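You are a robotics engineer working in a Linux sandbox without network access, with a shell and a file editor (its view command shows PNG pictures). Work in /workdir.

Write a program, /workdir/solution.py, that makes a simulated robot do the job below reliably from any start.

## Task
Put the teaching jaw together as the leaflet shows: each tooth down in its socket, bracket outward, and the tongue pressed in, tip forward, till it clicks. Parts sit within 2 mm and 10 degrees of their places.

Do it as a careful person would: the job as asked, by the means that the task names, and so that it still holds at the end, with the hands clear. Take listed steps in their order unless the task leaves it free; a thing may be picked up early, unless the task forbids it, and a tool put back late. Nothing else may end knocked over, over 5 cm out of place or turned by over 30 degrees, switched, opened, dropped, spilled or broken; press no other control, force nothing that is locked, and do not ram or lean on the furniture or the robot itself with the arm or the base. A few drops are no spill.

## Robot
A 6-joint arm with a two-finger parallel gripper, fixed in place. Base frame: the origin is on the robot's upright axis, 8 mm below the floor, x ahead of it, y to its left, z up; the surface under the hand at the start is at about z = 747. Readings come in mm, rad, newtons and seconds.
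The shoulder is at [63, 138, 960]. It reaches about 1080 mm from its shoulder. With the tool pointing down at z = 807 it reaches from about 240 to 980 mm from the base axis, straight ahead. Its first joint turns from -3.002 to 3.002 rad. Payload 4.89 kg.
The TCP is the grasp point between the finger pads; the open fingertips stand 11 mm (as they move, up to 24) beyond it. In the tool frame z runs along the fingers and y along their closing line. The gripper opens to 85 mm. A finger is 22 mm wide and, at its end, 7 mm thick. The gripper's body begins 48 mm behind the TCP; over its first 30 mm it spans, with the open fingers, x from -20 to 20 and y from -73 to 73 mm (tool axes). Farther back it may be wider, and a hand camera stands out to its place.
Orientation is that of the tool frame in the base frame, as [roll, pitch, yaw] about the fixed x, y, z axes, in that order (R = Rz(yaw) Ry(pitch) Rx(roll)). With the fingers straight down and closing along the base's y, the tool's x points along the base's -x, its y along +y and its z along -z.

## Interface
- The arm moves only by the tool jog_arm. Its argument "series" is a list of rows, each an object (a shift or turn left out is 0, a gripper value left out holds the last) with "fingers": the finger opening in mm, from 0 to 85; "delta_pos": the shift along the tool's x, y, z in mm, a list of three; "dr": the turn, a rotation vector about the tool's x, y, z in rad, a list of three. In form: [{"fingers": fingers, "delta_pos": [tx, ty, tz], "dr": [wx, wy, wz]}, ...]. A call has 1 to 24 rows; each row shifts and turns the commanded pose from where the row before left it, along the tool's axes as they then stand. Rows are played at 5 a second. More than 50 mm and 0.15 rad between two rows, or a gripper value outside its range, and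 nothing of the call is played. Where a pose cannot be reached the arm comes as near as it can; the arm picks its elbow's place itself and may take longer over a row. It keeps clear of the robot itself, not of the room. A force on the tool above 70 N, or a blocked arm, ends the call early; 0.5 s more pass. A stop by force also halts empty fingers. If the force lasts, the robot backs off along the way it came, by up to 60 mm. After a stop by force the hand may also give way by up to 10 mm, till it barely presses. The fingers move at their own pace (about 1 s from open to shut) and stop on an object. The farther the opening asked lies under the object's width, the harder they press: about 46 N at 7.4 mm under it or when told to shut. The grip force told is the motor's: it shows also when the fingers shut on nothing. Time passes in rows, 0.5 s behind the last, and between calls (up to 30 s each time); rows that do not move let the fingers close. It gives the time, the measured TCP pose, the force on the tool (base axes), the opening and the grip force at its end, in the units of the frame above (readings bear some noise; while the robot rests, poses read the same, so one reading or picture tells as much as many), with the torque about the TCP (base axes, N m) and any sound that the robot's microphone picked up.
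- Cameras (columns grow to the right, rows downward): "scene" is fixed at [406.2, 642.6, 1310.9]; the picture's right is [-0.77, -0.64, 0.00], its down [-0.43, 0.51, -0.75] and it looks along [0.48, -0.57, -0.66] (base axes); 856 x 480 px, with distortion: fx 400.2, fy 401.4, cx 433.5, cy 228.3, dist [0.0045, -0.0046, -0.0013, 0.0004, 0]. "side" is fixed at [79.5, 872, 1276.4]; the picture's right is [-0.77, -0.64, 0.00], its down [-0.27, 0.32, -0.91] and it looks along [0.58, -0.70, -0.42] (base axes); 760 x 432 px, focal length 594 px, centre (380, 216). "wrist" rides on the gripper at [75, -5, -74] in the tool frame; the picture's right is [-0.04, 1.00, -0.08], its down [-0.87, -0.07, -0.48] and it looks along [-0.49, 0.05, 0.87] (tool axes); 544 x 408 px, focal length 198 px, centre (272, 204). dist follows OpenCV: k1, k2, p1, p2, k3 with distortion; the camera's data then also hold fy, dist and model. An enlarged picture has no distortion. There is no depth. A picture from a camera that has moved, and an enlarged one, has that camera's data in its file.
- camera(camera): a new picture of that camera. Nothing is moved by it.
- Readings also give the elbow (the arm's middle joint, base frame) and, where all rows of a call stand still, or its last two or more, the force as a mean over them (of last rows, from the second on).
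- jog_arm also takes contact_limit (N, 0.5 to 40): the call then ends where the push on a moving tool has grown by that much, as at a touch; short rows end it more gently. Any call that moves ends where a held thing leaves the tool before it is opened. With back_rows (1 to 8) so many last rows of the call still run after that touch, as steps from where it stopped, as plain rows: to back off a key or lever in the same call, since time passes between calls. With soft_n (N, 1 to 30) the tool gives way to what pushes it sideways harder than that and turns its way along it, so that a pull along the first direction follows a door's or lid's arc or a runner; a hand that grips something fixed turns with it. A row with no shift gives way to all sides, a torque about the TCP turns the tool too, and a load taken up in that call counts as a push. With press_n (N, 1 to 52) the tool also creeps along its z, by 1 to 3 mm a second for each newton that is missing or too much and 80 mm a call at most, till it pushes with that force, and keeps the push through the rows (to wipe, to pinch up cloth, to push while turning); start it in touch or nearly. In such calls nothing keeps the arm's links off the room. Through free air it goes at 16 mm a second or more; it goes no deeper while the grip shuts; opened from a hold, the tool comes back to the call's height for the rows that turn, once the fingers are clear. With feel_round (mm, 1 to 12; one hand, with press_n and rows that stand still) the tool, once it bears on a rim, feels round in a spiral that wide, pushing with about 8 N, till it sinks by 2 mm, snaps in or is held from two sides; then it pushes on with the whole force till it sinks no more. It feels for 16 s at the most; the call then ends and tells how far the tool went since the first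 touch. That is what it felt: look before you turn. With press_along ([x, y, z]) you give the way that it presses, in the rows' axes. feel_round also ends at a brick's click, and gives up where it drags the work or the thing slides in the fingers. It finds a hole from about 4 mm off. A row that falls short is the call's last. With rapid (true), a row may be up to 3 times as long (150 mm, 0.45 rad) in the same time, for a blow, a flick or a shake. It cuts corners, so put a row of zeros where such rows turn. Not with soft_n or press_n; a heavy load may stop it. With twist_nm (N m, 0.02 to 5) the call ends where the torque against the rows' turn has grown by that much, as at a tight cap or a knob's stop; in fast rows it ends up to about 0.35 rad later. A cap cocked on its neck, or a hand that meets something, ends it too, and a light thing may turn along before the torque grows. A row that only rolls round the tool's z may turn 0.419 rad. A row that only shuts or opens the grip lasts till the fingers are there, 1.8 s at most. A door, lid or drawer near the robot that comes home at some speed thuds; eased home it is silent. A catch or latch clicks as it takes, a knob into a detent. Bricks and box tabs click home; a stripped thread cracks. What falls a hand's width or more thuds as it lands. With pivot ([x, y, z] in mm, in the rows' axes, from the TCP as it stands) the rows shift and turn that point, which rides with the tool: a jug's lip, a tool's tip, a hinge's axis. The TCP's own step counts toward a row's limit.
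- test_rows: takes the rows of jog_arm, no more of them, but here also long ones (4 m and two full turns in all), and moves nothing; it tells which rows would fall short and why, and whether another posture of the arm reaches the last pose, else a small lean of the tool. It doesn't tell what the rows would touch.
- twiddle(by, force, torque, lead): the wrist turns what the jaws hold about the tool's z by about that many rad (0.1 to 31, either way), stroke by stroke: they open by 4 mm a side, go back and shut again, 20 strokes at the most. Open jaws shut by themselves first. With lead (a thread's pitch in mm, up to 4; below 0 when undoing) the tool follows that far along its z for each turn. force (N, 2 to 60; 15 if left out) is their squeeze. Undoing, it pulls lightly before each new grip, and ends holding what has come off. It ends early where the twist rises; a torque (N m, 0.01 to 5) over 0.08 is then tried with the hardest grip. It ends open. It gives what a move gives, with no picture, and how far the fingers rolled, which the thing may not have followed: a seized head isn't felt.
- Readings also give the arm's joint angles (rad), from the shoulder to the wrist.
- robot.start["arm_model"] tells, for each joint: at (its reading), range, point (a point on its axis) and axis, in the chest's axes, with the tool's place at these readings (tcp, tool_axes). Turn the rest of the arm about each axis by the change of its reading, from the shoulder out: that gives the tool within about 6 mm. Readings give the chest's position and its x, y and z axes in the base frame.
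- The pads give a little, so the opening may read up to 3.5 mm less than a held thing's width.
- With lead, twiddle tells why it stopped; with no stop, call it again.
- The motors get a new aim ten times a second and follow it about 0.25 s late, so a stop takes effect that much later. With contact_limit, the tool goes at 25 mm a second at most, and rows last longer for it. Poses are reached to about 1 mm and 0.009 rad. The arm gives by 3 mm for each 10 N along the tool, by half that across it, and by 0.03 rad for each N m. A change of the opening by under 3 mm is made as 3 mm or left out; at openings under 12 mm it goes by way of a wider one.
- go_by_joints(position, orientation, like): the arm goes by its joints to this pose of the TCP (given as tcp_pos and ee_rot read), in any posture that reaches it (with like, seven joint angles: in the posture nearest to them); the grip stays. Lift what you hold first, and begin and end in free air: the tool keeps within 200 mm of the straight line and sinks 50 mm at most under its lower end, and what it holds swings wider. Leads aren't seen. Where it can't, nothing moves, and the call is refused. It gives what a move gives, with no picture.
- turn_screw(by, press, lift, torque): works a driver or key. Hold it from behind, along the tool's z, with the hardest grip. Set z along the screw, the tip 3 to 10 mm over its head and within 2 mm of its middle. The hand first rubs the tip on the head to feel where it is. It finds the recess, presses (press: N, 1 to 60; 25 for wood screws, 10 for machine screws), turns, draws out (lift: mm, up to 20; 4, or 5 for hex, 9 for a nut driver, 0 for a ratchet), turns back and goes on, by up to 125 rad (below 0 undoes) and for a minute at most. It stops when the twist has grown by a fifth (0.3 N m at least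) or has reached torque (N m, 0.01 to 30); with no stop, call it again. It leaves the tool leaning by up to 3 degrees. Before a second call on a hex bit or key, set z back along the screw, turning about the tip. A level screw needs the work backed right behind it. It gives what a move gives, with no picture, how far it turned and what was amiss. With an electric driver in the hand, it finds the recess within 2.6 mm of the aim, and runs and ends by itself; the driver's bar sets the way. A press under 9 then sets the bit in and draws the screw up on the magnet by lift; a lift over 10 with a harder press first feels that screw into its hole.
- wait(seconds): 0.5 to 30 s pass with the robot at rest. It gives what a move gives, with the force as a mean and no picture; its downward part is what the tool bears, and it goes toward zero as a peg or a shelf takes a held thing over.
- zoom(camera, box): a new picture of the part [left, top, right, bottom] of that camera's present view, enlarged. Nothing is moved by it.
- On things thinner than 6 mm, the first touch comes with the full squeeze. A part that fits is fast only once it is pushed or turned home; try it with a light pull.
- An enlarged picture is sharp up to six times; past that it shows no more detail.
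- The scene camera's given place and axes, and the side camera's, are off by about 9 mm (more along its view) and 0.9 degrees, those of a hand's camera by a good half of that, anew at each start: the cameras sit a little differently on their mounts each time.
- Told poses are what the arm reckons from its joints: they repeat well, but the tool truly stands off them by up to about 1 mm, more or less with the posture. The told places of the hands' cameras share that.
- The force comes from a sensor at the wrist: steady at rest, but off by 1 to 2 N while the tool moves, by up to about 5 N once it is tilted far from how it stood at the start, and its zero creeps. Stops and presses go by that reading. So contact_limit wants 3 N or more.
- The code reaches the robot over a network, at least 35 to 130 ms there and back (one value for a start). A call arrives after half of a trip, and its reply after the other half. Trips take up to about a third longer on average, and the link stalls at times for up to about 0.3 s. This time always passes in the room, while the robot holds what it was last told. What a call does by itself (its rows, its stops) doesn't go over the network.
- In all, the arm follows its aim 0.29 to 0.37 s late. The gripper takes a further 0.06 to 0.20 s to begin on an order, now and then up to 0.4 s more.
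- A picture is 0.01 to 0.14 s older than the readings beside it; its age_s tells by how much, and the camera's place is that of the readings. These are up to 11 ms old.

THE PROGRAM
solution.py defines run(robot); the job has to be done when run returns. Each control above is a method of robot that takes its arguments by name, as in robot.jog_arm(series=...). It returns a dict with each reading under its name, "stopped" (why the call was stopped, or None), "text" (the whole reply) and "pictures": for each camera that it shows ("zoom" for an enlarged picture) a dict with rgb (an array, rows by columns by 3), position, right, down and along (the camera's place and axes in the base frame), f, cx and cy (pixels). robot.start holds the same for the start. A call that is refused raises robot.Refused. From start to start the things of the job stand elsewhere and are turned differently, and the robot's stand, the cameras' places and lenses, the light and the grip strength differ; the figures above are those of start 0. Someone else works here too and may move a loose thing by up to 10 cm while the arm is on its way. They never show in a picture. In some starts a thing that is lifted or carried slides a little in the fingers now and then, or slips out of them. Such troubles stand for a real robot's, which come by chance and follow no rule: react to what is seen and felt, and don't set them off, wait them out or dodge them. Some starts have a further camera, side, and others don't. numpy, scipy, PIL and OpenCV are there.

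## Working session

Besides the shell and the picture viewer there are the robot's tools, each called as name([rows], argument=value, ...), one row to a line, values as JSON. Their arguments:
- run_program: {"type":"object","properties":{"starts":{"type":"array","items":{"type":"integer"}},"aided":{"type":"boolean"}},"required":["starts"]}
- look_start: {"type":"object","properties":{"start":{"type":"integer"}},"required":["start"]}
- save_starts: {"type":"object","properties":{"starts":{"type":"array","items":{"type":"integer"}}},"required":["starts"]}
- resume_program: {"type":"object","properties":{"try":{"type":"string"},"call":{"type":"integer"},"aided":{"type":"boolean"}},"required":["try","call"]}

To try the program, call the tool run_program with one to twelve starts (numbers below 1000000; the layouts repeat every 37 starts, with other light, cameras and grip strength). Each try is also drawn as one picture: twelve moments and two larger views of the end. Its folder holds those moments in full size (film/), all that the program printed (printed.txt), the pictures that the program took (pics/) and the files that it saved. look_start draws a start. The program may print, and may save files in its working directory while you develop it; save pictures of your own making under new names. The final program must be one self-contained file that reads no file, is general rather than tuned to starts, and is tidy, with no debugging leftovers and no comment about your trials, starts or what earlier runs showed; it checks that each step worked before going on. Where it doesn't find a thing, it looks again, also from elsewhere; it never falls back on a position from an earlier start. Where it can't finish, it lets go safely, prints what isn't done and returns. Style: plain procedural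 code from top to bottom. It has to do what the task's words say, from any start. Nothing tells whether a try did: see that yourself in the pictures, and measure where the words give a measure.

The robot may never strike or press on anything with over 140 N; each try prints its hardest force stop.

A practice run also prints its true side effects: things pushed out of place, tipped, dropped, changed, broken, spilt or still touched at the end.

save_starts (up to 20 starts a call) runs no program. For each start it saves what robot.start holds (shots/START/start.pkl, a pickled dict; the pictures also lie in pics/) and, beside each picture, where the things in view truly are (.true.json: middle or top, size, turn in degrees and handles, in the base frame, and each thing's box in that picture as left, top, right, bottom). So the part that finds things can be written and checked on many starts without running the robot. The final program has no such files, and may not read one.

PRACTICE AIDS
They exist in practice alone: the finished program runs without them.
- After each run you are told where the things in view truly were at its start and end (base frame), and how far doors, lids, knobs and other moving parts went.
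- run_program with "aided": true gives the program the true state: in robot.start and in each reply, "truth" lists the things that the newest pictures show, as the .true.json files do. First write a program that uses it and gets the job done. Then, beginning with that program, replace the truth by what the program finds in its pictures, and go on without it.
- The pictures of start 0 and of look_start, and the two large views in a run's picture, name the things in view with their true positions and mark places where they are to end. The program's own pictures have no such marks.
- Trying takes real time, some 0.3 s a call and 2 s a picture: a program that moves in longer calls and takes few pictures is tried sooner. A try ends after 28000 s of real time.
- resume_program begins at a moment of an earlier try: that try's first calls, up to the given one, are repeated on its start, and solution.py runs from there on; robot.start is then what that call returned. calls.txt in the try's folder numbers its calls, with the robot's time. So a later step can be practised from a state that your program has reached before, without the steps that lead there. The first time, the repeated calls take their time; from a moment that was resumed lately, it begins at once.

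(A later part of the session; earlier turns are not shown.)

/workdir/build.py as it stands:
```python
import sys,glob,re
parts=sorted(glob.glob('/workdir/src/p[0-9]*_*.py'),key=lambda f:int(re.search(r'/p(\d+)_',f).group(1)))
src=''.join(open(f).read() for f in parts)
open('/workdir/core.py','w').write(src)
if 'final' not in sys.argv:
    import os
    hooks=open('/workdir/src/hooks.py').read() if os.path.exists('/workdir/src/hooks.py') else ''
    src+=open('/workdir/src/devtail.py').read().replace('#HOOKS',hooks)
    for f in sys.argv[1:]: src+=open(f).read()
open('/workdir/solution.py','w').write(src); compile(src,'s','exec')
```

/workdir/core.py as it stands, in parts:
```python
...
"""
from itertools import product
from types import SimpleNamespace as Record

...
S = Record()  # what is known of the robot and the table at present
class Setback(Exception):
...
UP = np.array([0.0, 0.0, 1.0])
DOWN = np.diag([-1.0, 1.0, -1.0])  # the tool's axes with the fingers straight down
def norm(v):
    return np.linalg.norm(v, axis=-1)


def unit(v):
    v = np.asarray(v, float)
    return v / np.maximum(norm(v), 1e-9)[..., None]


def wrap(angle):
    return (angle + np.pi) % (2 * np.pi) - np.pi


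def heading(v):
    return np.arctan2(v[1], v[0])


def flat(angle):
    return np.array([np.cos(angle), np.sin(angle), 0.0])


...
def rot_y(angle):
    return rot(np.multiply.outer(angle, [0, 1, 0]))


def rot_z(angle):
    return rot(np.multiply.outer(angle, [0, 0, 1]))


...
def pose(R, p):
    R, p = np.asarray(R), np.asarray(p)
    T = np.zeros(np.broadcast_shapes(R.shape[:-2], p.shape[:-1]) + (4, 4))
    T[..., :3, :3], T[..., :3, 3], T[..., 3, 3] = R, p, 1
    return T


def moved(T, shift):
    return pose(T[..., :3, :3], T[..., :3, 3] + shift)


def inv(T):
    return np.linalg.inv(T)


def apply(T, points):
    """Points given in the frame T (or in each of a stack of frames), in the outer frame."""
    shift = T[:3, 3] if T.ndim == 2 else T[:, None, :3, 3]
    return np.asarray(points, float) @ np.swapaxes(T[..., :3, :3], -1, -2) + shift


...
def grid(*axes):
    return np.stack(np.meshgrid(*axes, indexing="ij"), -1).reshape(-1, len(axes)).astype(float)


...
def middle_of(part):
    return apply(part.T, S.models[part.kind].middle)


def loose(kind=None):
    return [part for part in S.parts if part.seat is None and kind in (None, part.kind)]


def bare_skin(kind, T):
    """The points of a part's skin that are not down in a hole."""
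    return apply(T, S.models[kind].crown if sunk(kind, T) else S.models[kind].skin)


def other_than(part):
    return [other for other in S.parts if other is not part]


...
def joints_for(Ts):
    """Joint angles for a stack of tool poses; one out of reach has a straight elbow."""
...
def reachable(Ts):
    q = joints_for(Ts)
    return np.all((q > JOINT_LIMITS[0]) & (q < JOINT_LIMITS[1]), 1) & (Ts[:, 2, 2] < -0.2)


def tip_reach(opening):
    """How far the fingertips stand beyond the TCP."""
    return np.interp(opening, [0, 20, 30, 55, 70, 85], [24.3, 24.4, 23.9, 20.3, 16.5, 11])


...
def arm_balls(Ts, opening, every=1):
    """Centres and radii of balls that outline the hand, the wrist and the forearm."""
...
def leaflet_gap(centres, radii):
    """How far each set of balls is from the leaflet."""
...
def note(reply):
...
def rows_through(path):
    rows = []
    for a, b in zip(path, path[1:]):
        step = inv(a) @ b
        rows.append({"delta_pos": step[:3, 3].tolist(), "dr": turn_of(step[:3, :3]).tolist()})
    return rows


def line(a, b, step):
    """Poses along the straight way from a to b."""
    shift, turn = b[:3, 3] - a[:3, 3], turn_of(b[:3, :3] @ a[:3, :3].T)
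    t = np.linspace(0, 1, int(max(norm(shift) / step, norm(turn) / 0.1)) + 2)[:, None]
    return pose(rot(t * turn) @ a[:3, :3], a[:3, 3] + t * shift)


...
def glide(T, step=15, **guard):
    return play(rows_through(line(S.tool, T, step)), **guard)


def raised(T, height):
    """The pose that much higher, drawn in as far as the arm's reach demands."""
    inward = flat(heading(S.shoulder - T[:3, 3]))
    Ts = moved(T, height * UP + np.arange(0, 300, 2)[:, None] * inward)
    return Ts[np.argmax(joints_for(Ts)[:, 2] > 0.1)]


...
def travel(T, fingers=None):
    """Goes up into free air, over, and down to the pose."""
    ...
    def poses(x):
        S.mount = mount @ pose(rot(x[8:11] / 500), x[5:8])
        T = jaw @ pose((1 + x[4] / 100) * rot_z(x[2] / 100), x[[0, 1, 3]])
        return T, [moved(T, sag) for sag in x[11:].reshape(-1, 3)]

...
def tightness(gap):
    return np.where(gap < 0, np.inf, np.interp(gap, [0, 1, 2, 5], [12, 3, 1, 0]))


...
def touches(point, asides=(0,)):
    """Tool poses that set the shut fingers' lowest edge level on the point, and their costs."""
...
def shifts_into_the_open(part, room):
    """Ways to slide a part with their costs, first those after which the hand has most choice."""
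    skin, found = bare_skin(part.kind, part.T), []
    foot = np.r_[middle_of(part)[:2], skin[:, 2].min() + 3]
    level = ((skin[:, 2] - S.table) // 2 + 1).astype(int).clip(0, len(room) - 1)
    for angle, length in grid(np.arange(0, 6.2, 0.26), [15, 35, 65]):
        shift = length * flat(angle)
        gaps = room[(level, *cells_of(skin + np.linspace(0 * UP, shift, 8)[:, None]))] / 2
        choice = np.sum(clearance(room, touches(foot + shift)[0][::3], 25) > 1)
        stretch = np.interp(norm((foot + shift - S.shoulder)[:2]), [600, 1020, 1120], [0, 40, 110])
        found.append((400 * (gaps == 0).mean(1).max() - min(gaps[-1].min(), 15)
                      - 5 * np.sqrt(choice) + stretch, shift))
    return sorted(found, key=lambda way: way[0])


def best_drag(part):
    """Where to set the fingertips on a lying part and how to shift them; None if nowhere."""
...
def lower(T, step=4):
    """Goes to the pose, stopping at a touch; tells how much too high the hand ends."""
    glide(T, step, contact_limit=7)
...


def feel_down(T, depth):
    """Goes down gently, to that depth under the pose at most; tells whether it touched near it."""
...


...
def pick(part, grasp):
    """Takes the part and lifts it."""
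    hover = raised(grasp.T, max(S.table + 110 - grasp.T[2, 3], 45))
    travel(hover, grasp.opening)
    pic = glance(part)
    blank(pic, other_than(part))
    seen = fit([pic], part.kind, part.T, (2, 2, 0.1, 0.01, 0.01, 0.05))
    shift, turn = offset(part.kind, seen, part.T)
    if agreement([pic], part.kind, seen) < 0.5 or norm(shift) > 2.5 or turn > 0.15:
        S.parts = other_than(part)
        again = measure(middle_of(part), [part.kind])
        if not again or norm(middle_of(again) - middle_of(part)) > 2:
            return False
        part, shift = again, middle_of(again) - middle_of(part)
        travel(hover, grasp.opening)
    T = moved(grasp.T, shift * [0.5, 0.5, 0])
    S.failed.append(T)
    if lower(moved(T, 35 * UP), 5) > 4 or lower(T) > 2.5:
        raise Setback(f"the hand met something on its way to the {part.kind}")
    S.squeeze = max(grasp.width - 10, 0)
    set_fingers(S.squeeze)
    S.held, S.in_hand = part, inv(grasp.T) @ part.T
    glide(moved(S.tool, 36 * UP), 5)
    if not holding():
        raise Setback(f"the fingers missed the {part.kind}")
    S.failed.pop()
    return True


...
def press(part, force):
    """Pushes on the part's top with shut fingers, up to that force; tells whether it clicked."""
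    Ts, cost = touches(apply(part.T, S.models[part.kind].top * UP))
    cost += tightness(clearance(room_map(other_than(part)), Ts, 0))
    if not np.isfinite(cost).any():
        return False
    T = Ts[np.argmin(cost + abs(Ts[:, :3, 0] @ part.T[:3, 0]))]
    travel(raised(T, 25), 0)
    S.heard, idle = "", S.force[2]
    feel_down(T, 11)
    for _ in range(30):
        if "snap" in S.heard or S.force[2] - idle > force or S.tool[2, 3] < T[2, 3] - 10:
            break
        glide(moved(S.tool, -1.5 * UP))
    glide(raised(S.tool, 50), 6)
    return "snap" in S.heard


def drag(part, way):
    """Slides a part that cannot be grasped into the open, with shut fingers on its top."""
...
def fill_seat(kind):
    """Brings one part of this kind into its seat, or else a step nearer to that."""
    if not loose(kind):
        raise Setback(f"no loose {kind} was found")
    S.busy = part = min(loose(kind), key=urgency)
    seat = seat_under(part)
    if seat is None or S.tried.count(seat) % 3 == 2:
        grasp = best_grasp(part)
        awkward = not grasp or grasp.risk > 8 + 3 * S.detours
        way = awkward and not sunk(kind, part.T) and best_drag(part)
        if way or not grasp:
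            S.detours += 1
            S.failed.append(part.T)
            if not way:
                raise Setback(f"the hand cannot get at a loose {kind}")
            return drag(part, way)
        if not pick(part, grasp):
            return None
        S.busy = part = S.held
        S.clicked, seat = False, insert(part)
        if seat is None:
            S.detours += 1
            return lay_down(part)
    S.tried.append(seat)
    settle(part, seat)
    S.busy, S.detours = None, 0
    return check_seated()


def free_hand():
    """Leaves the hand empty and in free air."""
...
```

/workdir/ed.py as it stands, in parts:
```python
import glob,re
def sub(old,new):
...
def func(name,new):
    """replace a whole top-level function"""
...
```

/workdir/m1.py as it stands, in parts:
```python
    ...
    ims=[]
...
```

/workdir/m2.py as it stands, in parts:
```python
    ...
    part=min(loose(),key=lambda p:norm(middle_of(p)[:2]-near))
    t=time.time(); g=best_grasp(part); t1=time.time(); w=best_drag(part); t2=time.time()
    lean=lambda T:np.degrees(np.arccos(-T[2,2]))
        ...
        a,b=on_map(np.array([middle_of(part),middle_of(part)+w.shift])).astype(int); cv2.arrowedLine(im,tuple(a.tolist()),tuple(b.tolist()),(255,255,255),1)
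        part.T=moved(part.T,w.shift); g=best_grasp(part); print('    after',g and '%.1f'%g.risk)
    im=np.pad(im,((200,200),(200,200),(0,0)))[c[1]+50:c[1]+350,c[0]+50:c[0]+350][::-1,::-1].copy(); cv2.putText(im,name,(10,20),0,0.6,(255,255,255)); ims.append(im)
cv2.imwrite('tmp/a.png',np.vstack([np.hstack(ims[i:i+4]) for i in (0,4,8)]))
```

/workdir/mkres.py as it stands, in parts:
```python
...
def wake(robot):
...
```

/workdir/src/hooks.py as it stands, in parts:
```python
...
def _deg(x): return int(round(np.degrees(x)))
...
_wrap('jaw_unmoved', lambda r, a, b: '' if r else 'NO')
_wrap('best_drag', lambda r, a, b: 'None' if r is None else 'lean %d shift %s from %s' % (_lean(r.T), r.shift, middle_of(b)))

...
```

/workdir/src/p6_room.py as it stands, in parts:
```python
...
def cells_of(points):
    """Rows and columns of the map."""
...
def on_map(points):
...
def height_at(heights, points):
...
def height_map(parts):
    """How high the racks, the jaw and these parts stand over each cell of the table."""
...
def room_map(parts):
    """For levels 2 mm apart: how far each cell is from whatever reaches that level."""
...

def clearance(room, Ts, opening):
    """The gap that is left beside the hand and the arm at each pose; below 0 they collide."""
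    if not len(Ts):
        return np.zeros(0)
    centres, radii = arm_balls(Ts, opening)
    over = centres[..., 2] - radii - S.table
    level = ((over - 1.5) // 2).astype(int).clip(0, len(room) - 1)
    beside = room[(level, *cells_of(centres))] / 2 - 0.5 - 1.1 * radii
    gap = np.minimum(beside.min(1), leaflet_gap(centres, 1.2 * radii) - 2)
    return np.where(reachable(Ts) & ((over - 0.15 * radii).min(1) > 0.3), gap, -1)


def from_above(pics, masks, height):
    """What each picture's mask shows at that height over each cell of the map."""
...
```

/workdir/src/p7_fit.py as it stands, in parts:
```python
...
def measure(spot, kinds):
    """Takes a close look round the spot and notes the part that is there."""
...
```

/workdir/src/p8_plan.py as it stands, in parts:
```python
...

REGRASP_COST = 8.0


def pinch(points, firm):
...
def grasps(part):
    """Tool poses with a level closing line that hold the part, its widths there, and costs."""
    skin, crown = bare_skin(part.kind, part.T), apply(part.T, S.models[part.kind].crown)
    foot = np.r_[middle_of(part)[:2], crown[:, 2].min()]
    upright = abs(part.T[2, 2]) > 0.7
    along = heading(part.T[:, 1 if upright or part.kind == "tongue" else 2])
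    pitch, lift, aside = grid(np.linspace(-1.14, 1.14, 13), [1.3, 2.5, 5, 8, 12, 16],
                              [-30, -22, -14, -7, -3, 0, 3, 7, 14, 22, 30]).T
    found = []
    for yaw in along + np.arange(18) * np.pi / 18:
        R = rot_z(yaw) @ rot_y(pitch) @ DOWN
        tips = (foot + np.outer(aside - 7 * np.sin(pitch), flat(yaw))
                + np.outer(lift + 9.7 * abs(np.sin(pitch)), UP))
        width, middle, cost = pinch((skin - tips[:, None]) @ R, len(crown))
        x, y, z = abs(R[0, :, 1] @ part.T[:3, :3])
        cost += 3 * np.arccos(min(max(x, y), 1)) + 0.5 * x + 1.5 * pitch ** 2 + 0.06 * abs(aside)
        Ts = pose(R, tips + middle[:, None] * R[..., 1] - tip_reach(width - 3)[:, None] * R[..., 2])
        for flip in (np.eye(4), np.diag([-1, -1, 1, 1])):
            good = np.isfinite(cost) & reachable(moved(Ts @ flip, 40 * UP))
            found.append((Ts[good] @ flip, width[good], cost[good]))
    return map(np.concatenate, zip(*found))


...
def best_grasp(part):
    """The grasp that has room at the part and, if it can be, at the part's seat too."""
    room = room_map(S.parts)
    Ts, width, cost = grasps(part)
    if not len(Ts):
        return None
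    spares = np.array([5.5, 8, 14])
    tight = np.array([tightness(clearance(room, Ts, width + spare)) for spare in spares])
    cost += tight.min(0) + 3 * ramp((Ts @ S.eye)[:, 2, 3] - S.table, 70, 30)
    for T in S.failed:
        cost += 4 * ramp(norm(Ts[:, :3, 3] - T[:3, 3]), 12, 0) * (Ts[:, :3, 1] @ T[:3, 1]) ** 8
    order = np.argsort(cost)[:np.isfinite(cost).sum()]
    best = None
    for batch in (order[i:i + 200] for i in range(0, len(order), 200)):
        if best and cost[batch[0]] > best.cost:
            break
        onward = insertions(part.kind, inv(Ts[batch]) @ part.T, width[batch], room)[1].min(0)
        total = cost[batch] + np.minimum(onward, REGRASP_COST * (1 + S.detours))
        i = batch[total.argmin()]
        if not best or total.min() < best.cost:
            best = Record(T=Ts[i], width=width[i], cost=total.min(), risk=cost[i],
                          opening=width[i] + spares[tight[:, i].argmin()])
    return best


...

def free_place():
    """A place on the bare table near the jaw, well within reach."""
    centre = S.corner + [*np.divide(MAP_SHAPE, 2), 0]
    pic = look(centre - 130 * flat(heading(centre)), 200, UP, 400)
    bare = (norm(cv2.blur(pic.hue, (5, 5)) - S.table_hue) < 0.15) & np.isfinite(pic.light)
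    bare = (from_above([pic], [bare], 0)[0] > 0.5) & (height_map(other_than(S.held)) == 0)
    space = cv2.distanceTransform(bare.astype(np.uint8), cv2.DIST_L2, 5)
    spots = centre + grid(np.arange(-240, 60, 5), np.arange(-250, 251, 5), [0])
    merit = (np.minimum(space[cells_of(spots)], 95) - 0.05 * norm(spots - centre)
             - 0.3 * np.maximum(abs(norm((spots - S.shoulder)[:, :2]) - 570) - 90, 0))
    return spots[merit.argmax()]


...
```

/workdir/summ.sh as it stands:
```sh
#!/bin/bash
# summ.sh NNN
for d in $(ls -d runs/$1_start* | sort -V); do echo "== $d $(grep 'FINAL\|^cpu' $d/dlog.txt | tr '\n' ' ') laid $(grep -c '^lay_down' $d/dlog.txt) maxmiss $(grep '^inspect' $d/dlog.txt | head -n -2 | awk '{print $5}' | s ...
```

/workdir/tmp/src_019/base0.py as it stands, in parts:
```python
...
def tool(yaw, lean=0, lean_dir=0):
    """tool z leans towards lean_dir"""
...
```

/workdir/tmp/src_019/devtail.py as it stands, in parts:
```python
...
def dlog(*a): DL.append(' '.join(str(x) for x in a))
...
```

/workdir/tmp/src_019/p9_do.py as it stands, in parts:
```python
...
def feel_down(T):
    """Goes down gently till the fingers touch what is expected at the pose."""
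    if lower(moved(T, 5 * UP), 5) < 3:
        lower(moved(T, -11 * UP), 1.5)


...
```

```bash
cd /workdir && grep -n -m3 "^survey\|^best_grasp" runs/019_start15/dlog.txt | cut -c1-100; cat > src/x_drag.py <<'E'

def _rr(robot):
    wake(robot); free_hand()
    part = min(loose('incisor'), key=lambda p: norm(middle_of(p)[:2] - (555, 204)))
    home = np.array([520., 170, 0])
    for method, z, behind, rel, lean in [(m, z, b, r, l) for m, z, b in (('pos', 7, 0), ('press', 7, 0), ('press', 7, 4)) for r, l in ((0, .76), (180, .76), (90, .76), (270, .76))]:
        skin = bare_skin(part.kind, part.T); band = skin[abs(S.models['incisor'].skin[:, 2] - z) < 2.5]
        top = band[band[:, 2] > band[:, 2].max() - 0.7].mean(0)
        axis = heading(part.T[:, 2]); d = flat(axis + np.radians(rel))
        Ts, cost = touches(top - behind * d)
        want = unit(flat(heading(top - S.shoulder)) * np.sin(lean) - UP * np.cos(lean))
        cost = 20 * norm(Ts[:, :3, 2] - want) + 5 * abs(Ts[:, 2, 1]) + tightness(clearance(room_map(other_than(part)), Ts, 0))
        T = Ts[cost.argmin()]
        travel(raised(T, 70), 0); lower(moved(T, 20 * UP), 5)
        f0 = S.force.copy()
        if method == 'pos':
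            t = feel_down(T, 9); z1 = S.tool[2, 3] - T[2, 3]
            glide(moved(S.tool, -2.5 * UP), 1); f1 = S.force - f0; z2 = S.tool[2, 3] - T[2, 3]
            glide(moved(S.tool, 25 * d), 3, contact_limit=18)
        else:
            lower(moved(T, 2 * UP), 3); z1 = S.tool[2, 3] - T[2, 3]; t = None
            g = dict(press_n=6, press_along=(-S.tool[2, :3]).tolist())
            rep = S.robot.jog_arm(series=[{'delta_pos': [0, 0, 0]}] * 5, **g); note(rep); f1 = S.force - f0; z2 = S.tool[2, 3] - T[2, 3]
            rep = S.robot.jog_arm(series=rows_through(line(S.tool, moved(S.tool, 25 * d), 3)), **g); note(rep); t = rep['stopped']
        f2 = S.force - f0; z3 = S.tool[2, 3] - T[2, 3]
        glide(raised(S.tool, 45), 8)
        S.parts = other_than(part); new = measure(middle_of(part) + 12 * d, ['incisor'])
        m = middle_of(new) - middle_of(part)
        dlog('XP', method, z, behind, rel, 'toolaxis %d' % _deg(wrap(heading(T[:, 2]) - axis)), t, 'z %.1f %.1f %.1f' % (z1, z2, z3), 'F0', f0, f1, f2, 'moved along %.1f across %.1f turn %d' % (m @ d, m @ np.cross(UP, d), _deg(wrap(heading(new.T[:, 2]) - axis))), 'up', new.T[2, :3])
        part = new
E
python3 mkres.py 19_15:62 src/x_drag.py
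```

```text
18:survey c22 #9 lack [0, 0, 0, 0, 0, 0] racks 2 13.7s
19:best_grasp c137 #66 small molar [679.5 174.2 780.6] tilt 1: cost 0.2 lean 0 w 28.3 +14 y[-0. -1. 
24:best_grasp c157 #72 small molar [683.6 601.  781.3] tilt 3: cost 0.2 lean 0 w 28.3 +14 y[ 0. -1. 
019_start15 130 241.5 s zoom ['measure', 'close_looks', 'look', 'photo']
```

resume_program(try="019_start15", call=130, aided=true)

```text
start 15: the program ran to its end; ended at 613 s after 165 calls; force stops 0; side effects: none; picture: runs/021_start15/film.png
truly, at the start (base frame, mm): teaching jaw middle [707.0, 364.0, 762.0], turned -102.0 degrees; incisor middle [890.0, 665.0, 742.0], turned -26.0 degrees; incisor middle [800.0, 743.0, 742.0], turned -51.0 degrees; incisor middle [555.0, 204.0, 742.0], turned 114.0 degrees; incisor middle [737.0, 167.0, 772.0], turned 91.0 degrees; canine tooth middle [756.0, 643.0, 775.0], turned -125.0 degrees; canine tooth middle [672.0, 114.0, 775.0], turned 88.0 degrees; premolar middle [700.0, 659.0, 770.0], turned 74.0 degrees; premolar middle [542.0, 312.0, 745.0], turned 180.0 degrees; premolar middle [740.0, 585.0, 770.0], turned 74.0 degrees; premolar middle [851.0, 253.0, 745.0], turned 102.0 degrees; large molar middle [520.0, 509.0, 762.0], turned 30.0 degrees; large molar middle [730.0, 107.0, 771.0], turned -7.0 degrees; small molar middle [679.0, 174.0, 769.0], turned -89.0 degrees; small molar middle [683.0, 601.0, 770.0], turned 84.0 degrees; model tongue middle [790.0, 96.0, 778.0], turned 175.0 degrees
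truly, at the end (base frame, mm): teaching jaw middle [707.0, 364.0, 762.0], turned -102.0 degrees; incisor middle [890.0, 665.0, 742.0], turned -26.0 degrees; incisor middle [800.0, 743.0, 742.0], turned -51.0 degrees; incisor middle [585.0, 261.0, 742.0], turned 12.0 degrees; incisor middle [745.0, 161.0, 772.0], turned 89.0 degrees; canine tooth middle [756.0, 643.0, 775.0], turned -125.0 degrees; canine tooth middle [680.0, 108.0, 775.0], turned 88.0 degrees; premolar middle [700.0, 659.0, 770.0], turned 74.0 degrees; premolar middle [542.0, 312.0, 745.0], turned 180.0 degrees; premolar middle [740.0, 585.0, 770.0], turned 74.0 degrees; premolar middle [851.0, 253.0, 745.0], turned 102.0 degrees; large molar middle [520.0, 509.0, 762.0], turned 30.0 degrees; large molar middle [738.0, 101.0, 772.0], turned -7.0 degrees; small molar middle [687.0, 168.0, 769.0], turned -92.0 degrees; small molar middle [683.0, 601.0, 770.0], turned 84.0 degrees; model tongue middle [798.0, 90.0, 778.0], turned 174.0 degrees
```

```bash
cd /workdir && grep "XP\|Error" runs/021_start15/dlog.txt | cut -c1-220
```

```text
XP pos 7 0 0 toolaxis -68 True z 1.8 1.5 -0.1 F0 [ 1.  -1.   0.1] [-1.7  0.5  7.8] [-0.4 -1.8  3.3] moved along 21.1 across -8.0 turn -10 up [-1.   0.1  0.1]
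XP pos 7 0 180 toolaxis -57 True z 1.0 0.7 -1.4 F0 [ 0.7 -0.4 -0.6] [-1.5  0.1  4.9] [-0.4  0.6  0.6] moved along 0.3 across 2.1 turn -1 up [-1.   0.1  0.1]
XP pos 7 0 90 toolaxis -56 True z 1.2 1.0 -1.3 F0 [ 0.1 -0.6 -0.2] [-2.2 -0.5  5.8] [ 0.  -0.2 -0.2] moved along 1.8 across -0.1 turn 3 up [-1.  -0.3  0.1]
XP pos 7 0 270 toolaxis -59 True z 1.9 1.7 -1.0 F0 [ 0.  -0.7 -0.6] [0.4 0.5 7.5] [-4.4  2.6  1.1] moved along 6.4 across -0.4 turn -1 up [-0.8  0.6  0.1]
XP press 7 0 0 toolaxis -58 None z 1.9 0.3 -5.6 F0 [ 0.1 -0.8 -0.2] [-1.   1.2  5.3] [ 0.4  0.1 -0.3] moved along 16.0 across -10.2 turn -15 up [-1.   0.1  0.1]
XP press 7 0 180 toolaxis -42 None z 2.1 0.6 -5.2 F0 [ 0.5 -0.2 -0.3] [-1.5  0.7  7. ] [-0.4  0.5  4.1] moved along 0.8 across 1.9 turn -1 up [-1.   0.1  0.1]
XP press 7 0 90 toolaxis -42 None z 2.1 0.7 -11.7 F0 [ 0.3 -0.6  0.3] [-1.2  0.7  5.9] [-0.1 -1.1  0.8] moved along 2.3 across 0.2 turn 2 up [-1.  -0.3  0.1]
XP press 7 0 270 toolaxis -44 None z 1.8 1.5 -6.1 F0 [ 1.2 -0.4 -0.6] [-0.8  0.3  7.4] [-5.7  4.   1.9] moved along -0.8 across -0.3 turn 5 up [-1.  -0.3  0.1]
XP press 7 4 0 toolaxis -50 None z 2.4 0.5 0.3 F0 [ 0.9 -0.4  0. ] [-0.5 -0.1  6.8] [-1.1 -3.8  6. ] moved along 23.3 across -3.0 turn -2 up [-1.   0.1  0.1]
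XP press 7 4 180 toolaxis -45 None z 2.2 2.1 -4.3 F0 [-0.3 -0.4 -0.3] [-1.7  0.5  6.5] [0.4 0.8 1.1] moved along 0.0 across 0.6 turn 0 up [-1.   0.1  0.1]
XP press 7 4 90 toolaxis -45 None z 2.0 1.4 -9.1 F0 [ 0.7 -1.   0.2] [-1.4  0.3  4.7] [ 0.3 -0.2  0.1] moved along 2.4 across -0.1 turn 2 up [-1.  -0.3  0.1]
XP press 7 4 270 toolaxis -47 None z 2.0 0.3 -4.4 F0 [ 1.  -0.8  0.2] [-0.4  0.8  6. ] [-0.4  0.  -0.8] moved along -0.3 across -0.4 turn 6 up [-1.  -0.3  0.1]
```

```bash
cd /workdir && cat > e.py <<'E'
from ed import *
func('touches','''
def touches(point):
    """Tool poses that set the shut fingers' lowest edge level on the point, and their costs."""
    yaw, lean, roll = grid(heading(point - S.shoulder) + np.arange(24) * np.pi / 12,
                           [0, 0.15, 0.3, 0.45, 0.6, 0.7, 0.76, 0.81, 0.86, 0.95],
                           np.arange(4) * np.pi / 2).T
    R = rot_z(yaw) @ rot_y(lean) @ rot_z(roll) @ DOWN
    edge = tip_reach(0) * UP - np.sign(R[:, 2].round(3)) * [10, 7, 0]
    Ts = pose(R, point - np.einsum("nij,nj->ni", R, edge))
    good = reachable(Ts) & reachable(moved(Ts, 12 * UP))
    return Ts[good], (10 * lean + 0.1 * abs(joints_for(Ts)[:, 5]))[good]
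''')
func('best_drag','''
def pushes(aim, shift, room, heights):
    """Poses from which shut fingers push the lump at the aim along; their run-ups and costs."""
    Ts, cost = touches(aim)
    way = unit(shift)
    cost = 0.3 * cost + 4 * abs(way @ Ts[:, :3, :2]).min(1)
    Ts, cost = Ts[np.argsort(cost)[:200]], np.sort(cost)[:200]
    tips = apply(Ts, grid([-11, -4, 4, 11], [-8, -3, 3, 8], tip_reach(0) - np.array([0, 4, 9])))
    backs = np.arange(45, 0, -1.5)
    hits = [(height_at(heights, tips - back * way) > tips[..., 2]).any(1) for back in backs]
    Ts = moved(Ts, -np.outer(backs[np.argmax(hits, 0)] + 2, way))
    for t in (0, 1, 0.5):
        cost = cost + 0.5 * tightness(clearance(room, moved(Ts, t * shift), 0))
        Ts, cost = Ts[np.isfinite(cost)], cost[np.isfinite(cost)]
    return Ts, cost


def best_push(part):
    """Where to set the shut fingers beside a lying part and how to shift them; or None."""
    room, skin = room_map(other_than(part)), bare_skin(part.kind, part.T)
    heights = np.where(height_map([part]) > S.ground, height_map([part]), 0)
    foot, axis = np.r_[skin.mean(0)[:2], skin[:, 2].min()], flat(heading(part.T[:, 2]))
    best = Record(cost=np.inf)
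    for worth, shift in shifts_into_the_open(part, room):
        for along, height in grid([0, 7, -7, 14, 20, -16], [3, 8]):
            least = worth + 0.5 * abs(along) + 0.5 * height + 12 * (unit(shift) @ axis) ** 4
            if least < best.cost:
                Ts, cost = pushes(foot + along * axis + height * UP, shift, room, heights)
                if least + np.min(cost, initial=np.inf) < best.cost:
                    best = Record(T=Ts[cost.argmin()], shift=shift, cost=least + cost.min())
    return best if np.isfinite(best.cost) else None
''')
sub('"""Poses from which shut fingers push the lump at the aim along; their run-ups and costs."""','"""Poses from which the shut fingers push the lump at the aim along, and their costs."""')
func('drag','''
def push(part, way):
    """Slides a part that cannot be grasped well into the open."""
    travel(raised(way.T, 75), 0)
    if lower(raised(way.T, 25), 5) < 3 and lower(way.T, 2.5) < 6:
        glide(moved(S.tool, way.shift), 4, contact_limit=4)
    glide(raised(S.tool, 45), 8)
    S.parts = other_than(part)
    measure(middle_of(part) + 0.6 * way.shift, [part.kind])
''')
func('feel_down','')
sub('''    feel_down(T, 11)
''','''    if lower(moved(T, 5 * UP), 5) < 3:
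        lower(moved(T, -11 * UP), 1.5)
''')
sub("and best_drag(part)","and best_push(part)")
sub("return drag(part, way)","return push(part, way)")
sub("from itertools import product\n","")
sub('''    return sorted(found, key=lambda way: way[0])''','''    return sorted(found, key=lambda way: way[0])[:30]''')
E
python3 e.py && sed -i "s/_wrap('best_drag'/_wrap('best_push'/" src/hooks.py && sed -i 's/best_drag/best_push/' m2.py summ.sh && python3 build.py && python3 - <<'E'
s=open('/workdir/m2.py').read()
s=s.replace("        part.T=moved(","        for t in (0,1): cv2.polylines(im,[cv2.convexHull(on_map(apply(moved(w.T,t*w.shift),grid([-11,11],[-7,7],[24.3]))).round().astype(np.int32))],True,(0,255,255),1)\n        part.T=moved(")
s=s.replace("[c[1]+50:c[1]+350,c[0]+50:c[0]+350][::-1,::-1].copy()","[c[1]+100:c[1]+300,c[0]+100:c[0]+300][::-1,::-1].copy(); im=cv2.resize(im,None,fx=2,fy=2)")
open('/workdir/m2.py','w').write(s)
E
python3 m2.py
```

```text
19_15 [897.76 656.48 744.57] dist 1064 grasp None drag (array([-7.31, 13.1 ,  0.  ]), '89 lean 44', array([ 17.73, -15.06,   6.52])) 1.6 2.5s
    after None
19_20 [887.19 657.98 754.7 ] dist 1057 grasp 10.8 drag (array([ 30.45, -57.42,   0.  ]), '64 lean 44', array([-17.65,  26.01,   0.15])) 1.5 2.4s
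    after None
19_36 [885.97 649.19 745.04] dist 1051 grasp None drag (array([-12.85,   7.73,   0.  ]), '58 lean 44', array([21.86,  2.17,  7.38])) 1.4 2.0s
    after None
19_36 [782.44 717.65 744.51] dist 1018 grasp 35.1 drag (array([ -7.87, -12.77,   0.  ]), '27 lean 34', array([21.82, 18.87,  1.02])) 1.4 1.2s
    after None
19_31 [814.12 641.71 748.12] dist 990 grasp 9.1 drag (array([-55.7 ,  33.51,   0.  ]), '19 lean 26', array([33.14, -6.56,  4.64])) 1.4 1.8s
    after 3.4
19_2 [834.42 687.62 753.43] dist 1036 grasp None drag (array([-10.89, -10.32,   0.  ]), '31 lean 40', array([ 8.75, 22.  ,  2.1 ])) 1.6 0.9s
    after None
19_33 [910.68 471.71 738.93] dist 973 grasp 11.0 drag (array([-63.16, -15.35,   0.  ]), '-18 lean 26', array([27.52,  0.95, -1.48])) 1.4 0.7s
    after 1.3
19_16 [934.16 -17.95 754.8 ] dist 875 grasp 34.1 drag (array([-55.7 ,  33.51,   0.  ]), '-21 lean 9', array([  0.63, -27.88,  -6.52])) 1.5 1.4s
    after 3.6
19_31 [859.24 621.16 746.8 ] dist 1012 grasp None drag None 1.8 4.9s
19_15 [903.71 658.52 744.61] dist 1070 grasp None drag None 1.7 2.4s
19_36 [899.92 659.67 744.81] dist 1068 grasp None drag None 1.5 2.5s
19_20 [891.95 661.65 754.88] dist 1063 grasp None drag (array([ 16.4 , -30.92,   0.  ]), '73 lean 44', array([-9.06, 26.14,  7.12])) 1.6 2.6s
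    after 11.2
```

View /workdir/tmp/a.png

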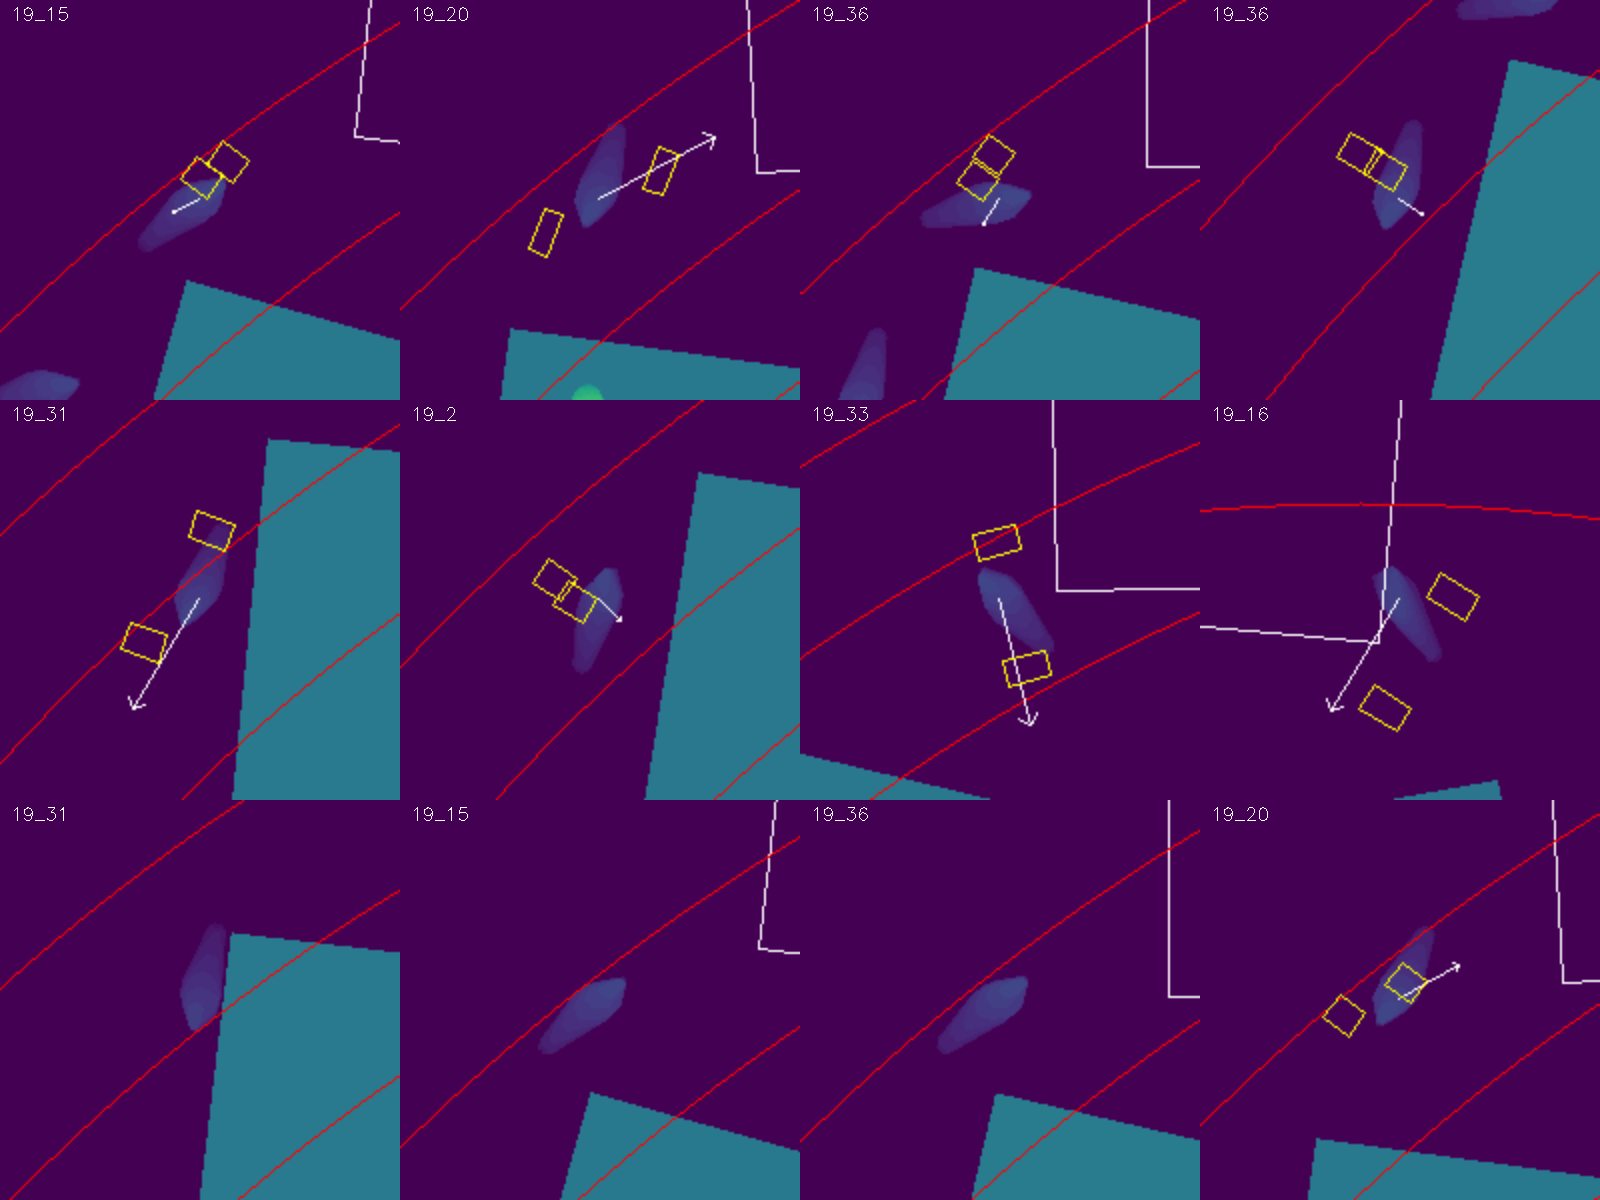

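```bash
cd /workdir && cat > e.py <<'E'
from ed import *
func('shifts_into_the_open','')
func('pushes','''
def finger_ends(Ts):
    return apply(Ts, grid([-11, -4, 4, 11], [-8, -3, 3, 8], tip_reach(0) - np.array([0, 4, 9])))


def pushes(aim, room, heights):
    """Ways for the shut fingers to go through the aim, from beside the lump that is there."""
    found, (poses, effort) = [], touches(aim)
    for way in map(flat, np.arange(0, 6.2, 0.26) if len(poses) else []):
        cost = 0.2 * effort + 2 * abs(way @ poses[:, :3, :2]).min(1)
        Ts, cost = poses[np.argsort(cost)[:150]], np.sort(cost)[:150]
        tips, backs = finger_ends(Ts), np.arange(45, 0, -1.5)
        hits = [(height_at(heights, tips - back * way) > tips[..., 2]).any(1) for back in backs]
        Ts = moved(Ts, -np.outer(backs[np.argmax(hits, 0)] + 2, way))
        for length in (0, 12, 18, 26, 40, 62):
            tight = tightness(clearance(room, moved(Ts, length * way), 0))
            Ts, cost = Ts[np.isfinite(tight)], (cost + 0.2 * tight)[np.isfinite(tight)]
            if length and len(cost):
                found.append(Record(T=Ts[cost.argmin()], shift=length * way, cost=cost.min()))
    return found


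def slides(skin, heights, ways):
    """How a lying part with this skin and these heights moves under each push."""
    tips, steps = finger_ends(np.array([w.T for w in ways])), np.array([w.shift / 40 for w in ways])
    centre, motions = skin.mean(0), np.tile(np.eye(4), (len(ways), 1, 1))
    slopes = np.dstack(np.gradient(gaussian_filter(1.0 * (heights > 0), 4)) + (0 * heights,))
    for k in range(40):
        local = apply(inv(motions), tips + k * steps[:, None])
        inside = height_at(heights, local) > local[..., 2]
        contact = np.average(local, 1, np.dstack([inside + 1e-6] * 3))
        step, normal = np.einsum("ni,nij->nj", steps, motions[:, :3, :3]), unit(slopes[cells_of(contact)])
        lever = np.cross(UP, contact - centre) / GYRATION
        force = unit(normal + unit(step))
        torque = np.sum(lever * force, 1)
        give = np.sum(normal * (force + torque[:, None] * lever), 1).clip(0.5)
        amount = inside.any(1) * np.sum(normal * step, 1).clip(0) / give
        R = rot_z(amount * torque / GYRATION)
        motions = motions @ pose(R, centre + amount[:, None] * force - R @ centre)
    return motions


def best_push(part):
    """The push after which a lying part is easiest to grasp; None if there is no push."""
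    room, skin = room_map(other_than(part)), bare_skin(part.kind, part.T)
    heights = np.where(height_map([part]) > S.ground, height_map([part]), 0)
    foot, axis = np.r_[skin.mean(0)[:2], skin[:, 2].min()], flat(heading(part.T[:, 2]))
    ways = [way for along, height in grid([0, 7, -8, 14, 21, -18], [3, 8])
            for way in pushes(foot + along * axis + height * UP, room, heights)]
    if not ways:
        return None
    Ts, width, cost = grasps(part)
    good = np.argsort(cost)[:900:5]
    level = ((skin[:, 2] - S.table) // 2 + 1).astype(int).clip(0, len(room) - 1)
    for way, motion in zip(ways, slides(skin, heights, ways)):
        gaps = room[(level, *cells_of(apply(motion, skin)))] / 2
        risks = cost[good] + tightness(clearance(room, motion @ Ts[good], width[good] + 8))
        out = (apply(motion, foot) - S.shoulder) * [1, 1, 0]
        crosswise = norm(np.cross(motion[:3, :3] @ axis, unit(out)))
        way.cost += (-4 * np.log(np.exp(-risks / 4).sum() + 0.05) + 100 * np.mean(gaps == 0)
                     - 0.2 * min(gaps.min(), 35) + 0.1 * max(norm(out) + 60 * crosswise, 950))
    return min(ways, key=lambda way: way.cost)
''')
import re
s=open('src/p8_plan.py').read()
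i=s.index('def best_push',s.index('def best_push')+10); j=s.index('def free_place'); s=s[:i]+s[j:]
s=s.replace("REGRASP_COST = 8.0\n","REGRASP_COST = 8.0\nGYRATION = 14.0  # how far from its middle a lying part bears on the table\n")
s=s.replace('''        for flip in (np.eye(4), np.diag([-1, -1, 1, 1])):
            good = np.isfinite(cost) & reachable(moved(Ts @ flip, 40 * UP))
''','''        good = np.isfinite(cost)
        for flip in (np.eye(4), np.diag([-1, -1, 1, 1])):
''').replace('''    if not len(Ts):
        return None
    spares''','''    cost[~reachable(moved(Ts, 15 * UP))] = np.inf
    spares''')
open('src/p8_plan.py','w').write(s)
func('clearance','''
def clearance(room, Ts, opening):
    """The gap that is left beside the hand and the arm at each pose; below 0 they collide."""
    gaps, within = np.full(len(Ts), -1.0), reachable(Ts)
    if within.any():
        centres, radii = arm_balls(Ts[within], np.broadcast_to(opening, len(Ts))[within])
        over = centres[..., 2] - radii - S.table
        level = ((over - 1.5) // 2).astype(int).clip(0, len(room) - 1)
        beside = room[(level, *cells_of(centres))] / 2 - 0.5 - 1.1 * radii
        gap = np.minimum(beside.min(1), leaflet_gap(centres, 1.2 * radii) - 2)
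        gaps[within] = np.where((over - 0.15 * radii).min(1) > 0.3, gap, -1)
    return gaps
''')
sub("    glide(moved(S.tool, 36 * UP), 5)\n","    glide(raised(S.tool, 36), 5)\n")
sub("lower(moved(T, 35 * UP), 5) > 4","lower(raised(T, 35), 5) > 4")
E
python3 e.py && python3 build.py && python3 - <<'E'
s=open('/workdir/m2.py').read()
s=s.replace("part.T=moved(part.T,w.shift);","hs=np.where(height_map([part])>S.ground,height_map([part]),0); part.T=slides(bare_skin(part.kind,part.T),hs,[w])[0]@part.T; cv2.polylines(im,[cv2.convexHull(on_map(bare_skin(part.kind,part.T)).round().astype(np.int32))],True,(0,255,0),1);")
open('/workdir/m2.py','w').write(s)
E
python3 m2.py; python3 -c "import numpy,scipy;print(numpy.__version__,scipy.__version__)"
```

```text
19_15 [897.76 656.48 744.57] dist 1064 grasp None drag (array([-5.85, 10.48,  0.  ]), '123 lean 44', array([ 17.66, -14.51,   6.52])) 1.7 2.7s
    after None
19_20 [887.19 657.98 754.7 ] dist 1057 grasp 10.8 drag (array([ 12.18, -22.97,   0.  ]), '104 lean 44', array([-17.92,  24.96,   5.15])) 1.5 2.8s
    after 2.0
19_36 [885.97 649.19 745.04] dist 1051 grasp None drag (array([-15.42,   9.28,   0.  ]), '120 lean 40', array([ 17.81, -11.57,   6.93])) 1.6 3.4s
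    after None
19_36 [782.44 717.65 744.51] dist 1018 grasp 35.1 drag (array([-53.13,  31.96,   0.  ]), '94 lean 34', array([ 50.11, -11.13,   6.02])) 1.5 5.1s
    after 4.7
19_31 [814.12 641.71 748.12] dist 990 grasp 9.1 drag (array([-53.13,  31.96,   0.  ]), '95 lean 26', array([38.67, -5.64,  4.64])) 1.7 5.5s
    after 4.3
19_2 [834.42 687.62 753.43] dist 1036 grasp None drag (array([-53.13,  31.96,   0.  ]), '96 lean 40', array([ 27.91, -12.52,   7.1 ])) 1.5 4.5s
    after 2.5
19_33 [910.68 471.71 738.93] dist 973 grasp 11.0 drag (array([-54.46, -29.64,   0.  ]), '76 lean 17', array([26.04,  5.12,  2.54])) 1.5 7.8s
    after 1.3
19_16 [934.16 -17.95 754.8 ] dist 875 grasp 34.1 drag (array([-59.56,  17.23,   0.  ]), '88 lean 26', array([ 13.56, -16.89,  -3.22])) 1.7 5.5s
    after 4.8
19_31 [859.24 621.16 746.8 ] dist 1012 grasp None drag (array([11.45, -3.58,  0.  ]), '122 lean 26', array([-21.79,   8.71,   3.95])) 1.7 4.6s
    after None
19_15 [903.71 658.52 744.61] dist 1070 grasp None drag None 1.6 1.4s
19_36 [899.92 659.67 744.81] dist 1068 grasp None drag None 1.5 1.3s
19_20 [891.95 661.65 754.88] dist 1063 grasp None drag (array([ 27.2 , -29.33,   0.  ]), '116 lean 44', array([-11.97,  25.73,   7.12])) 1.6 2.7s
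    after 4.3
2.3.5 1.16.1
```

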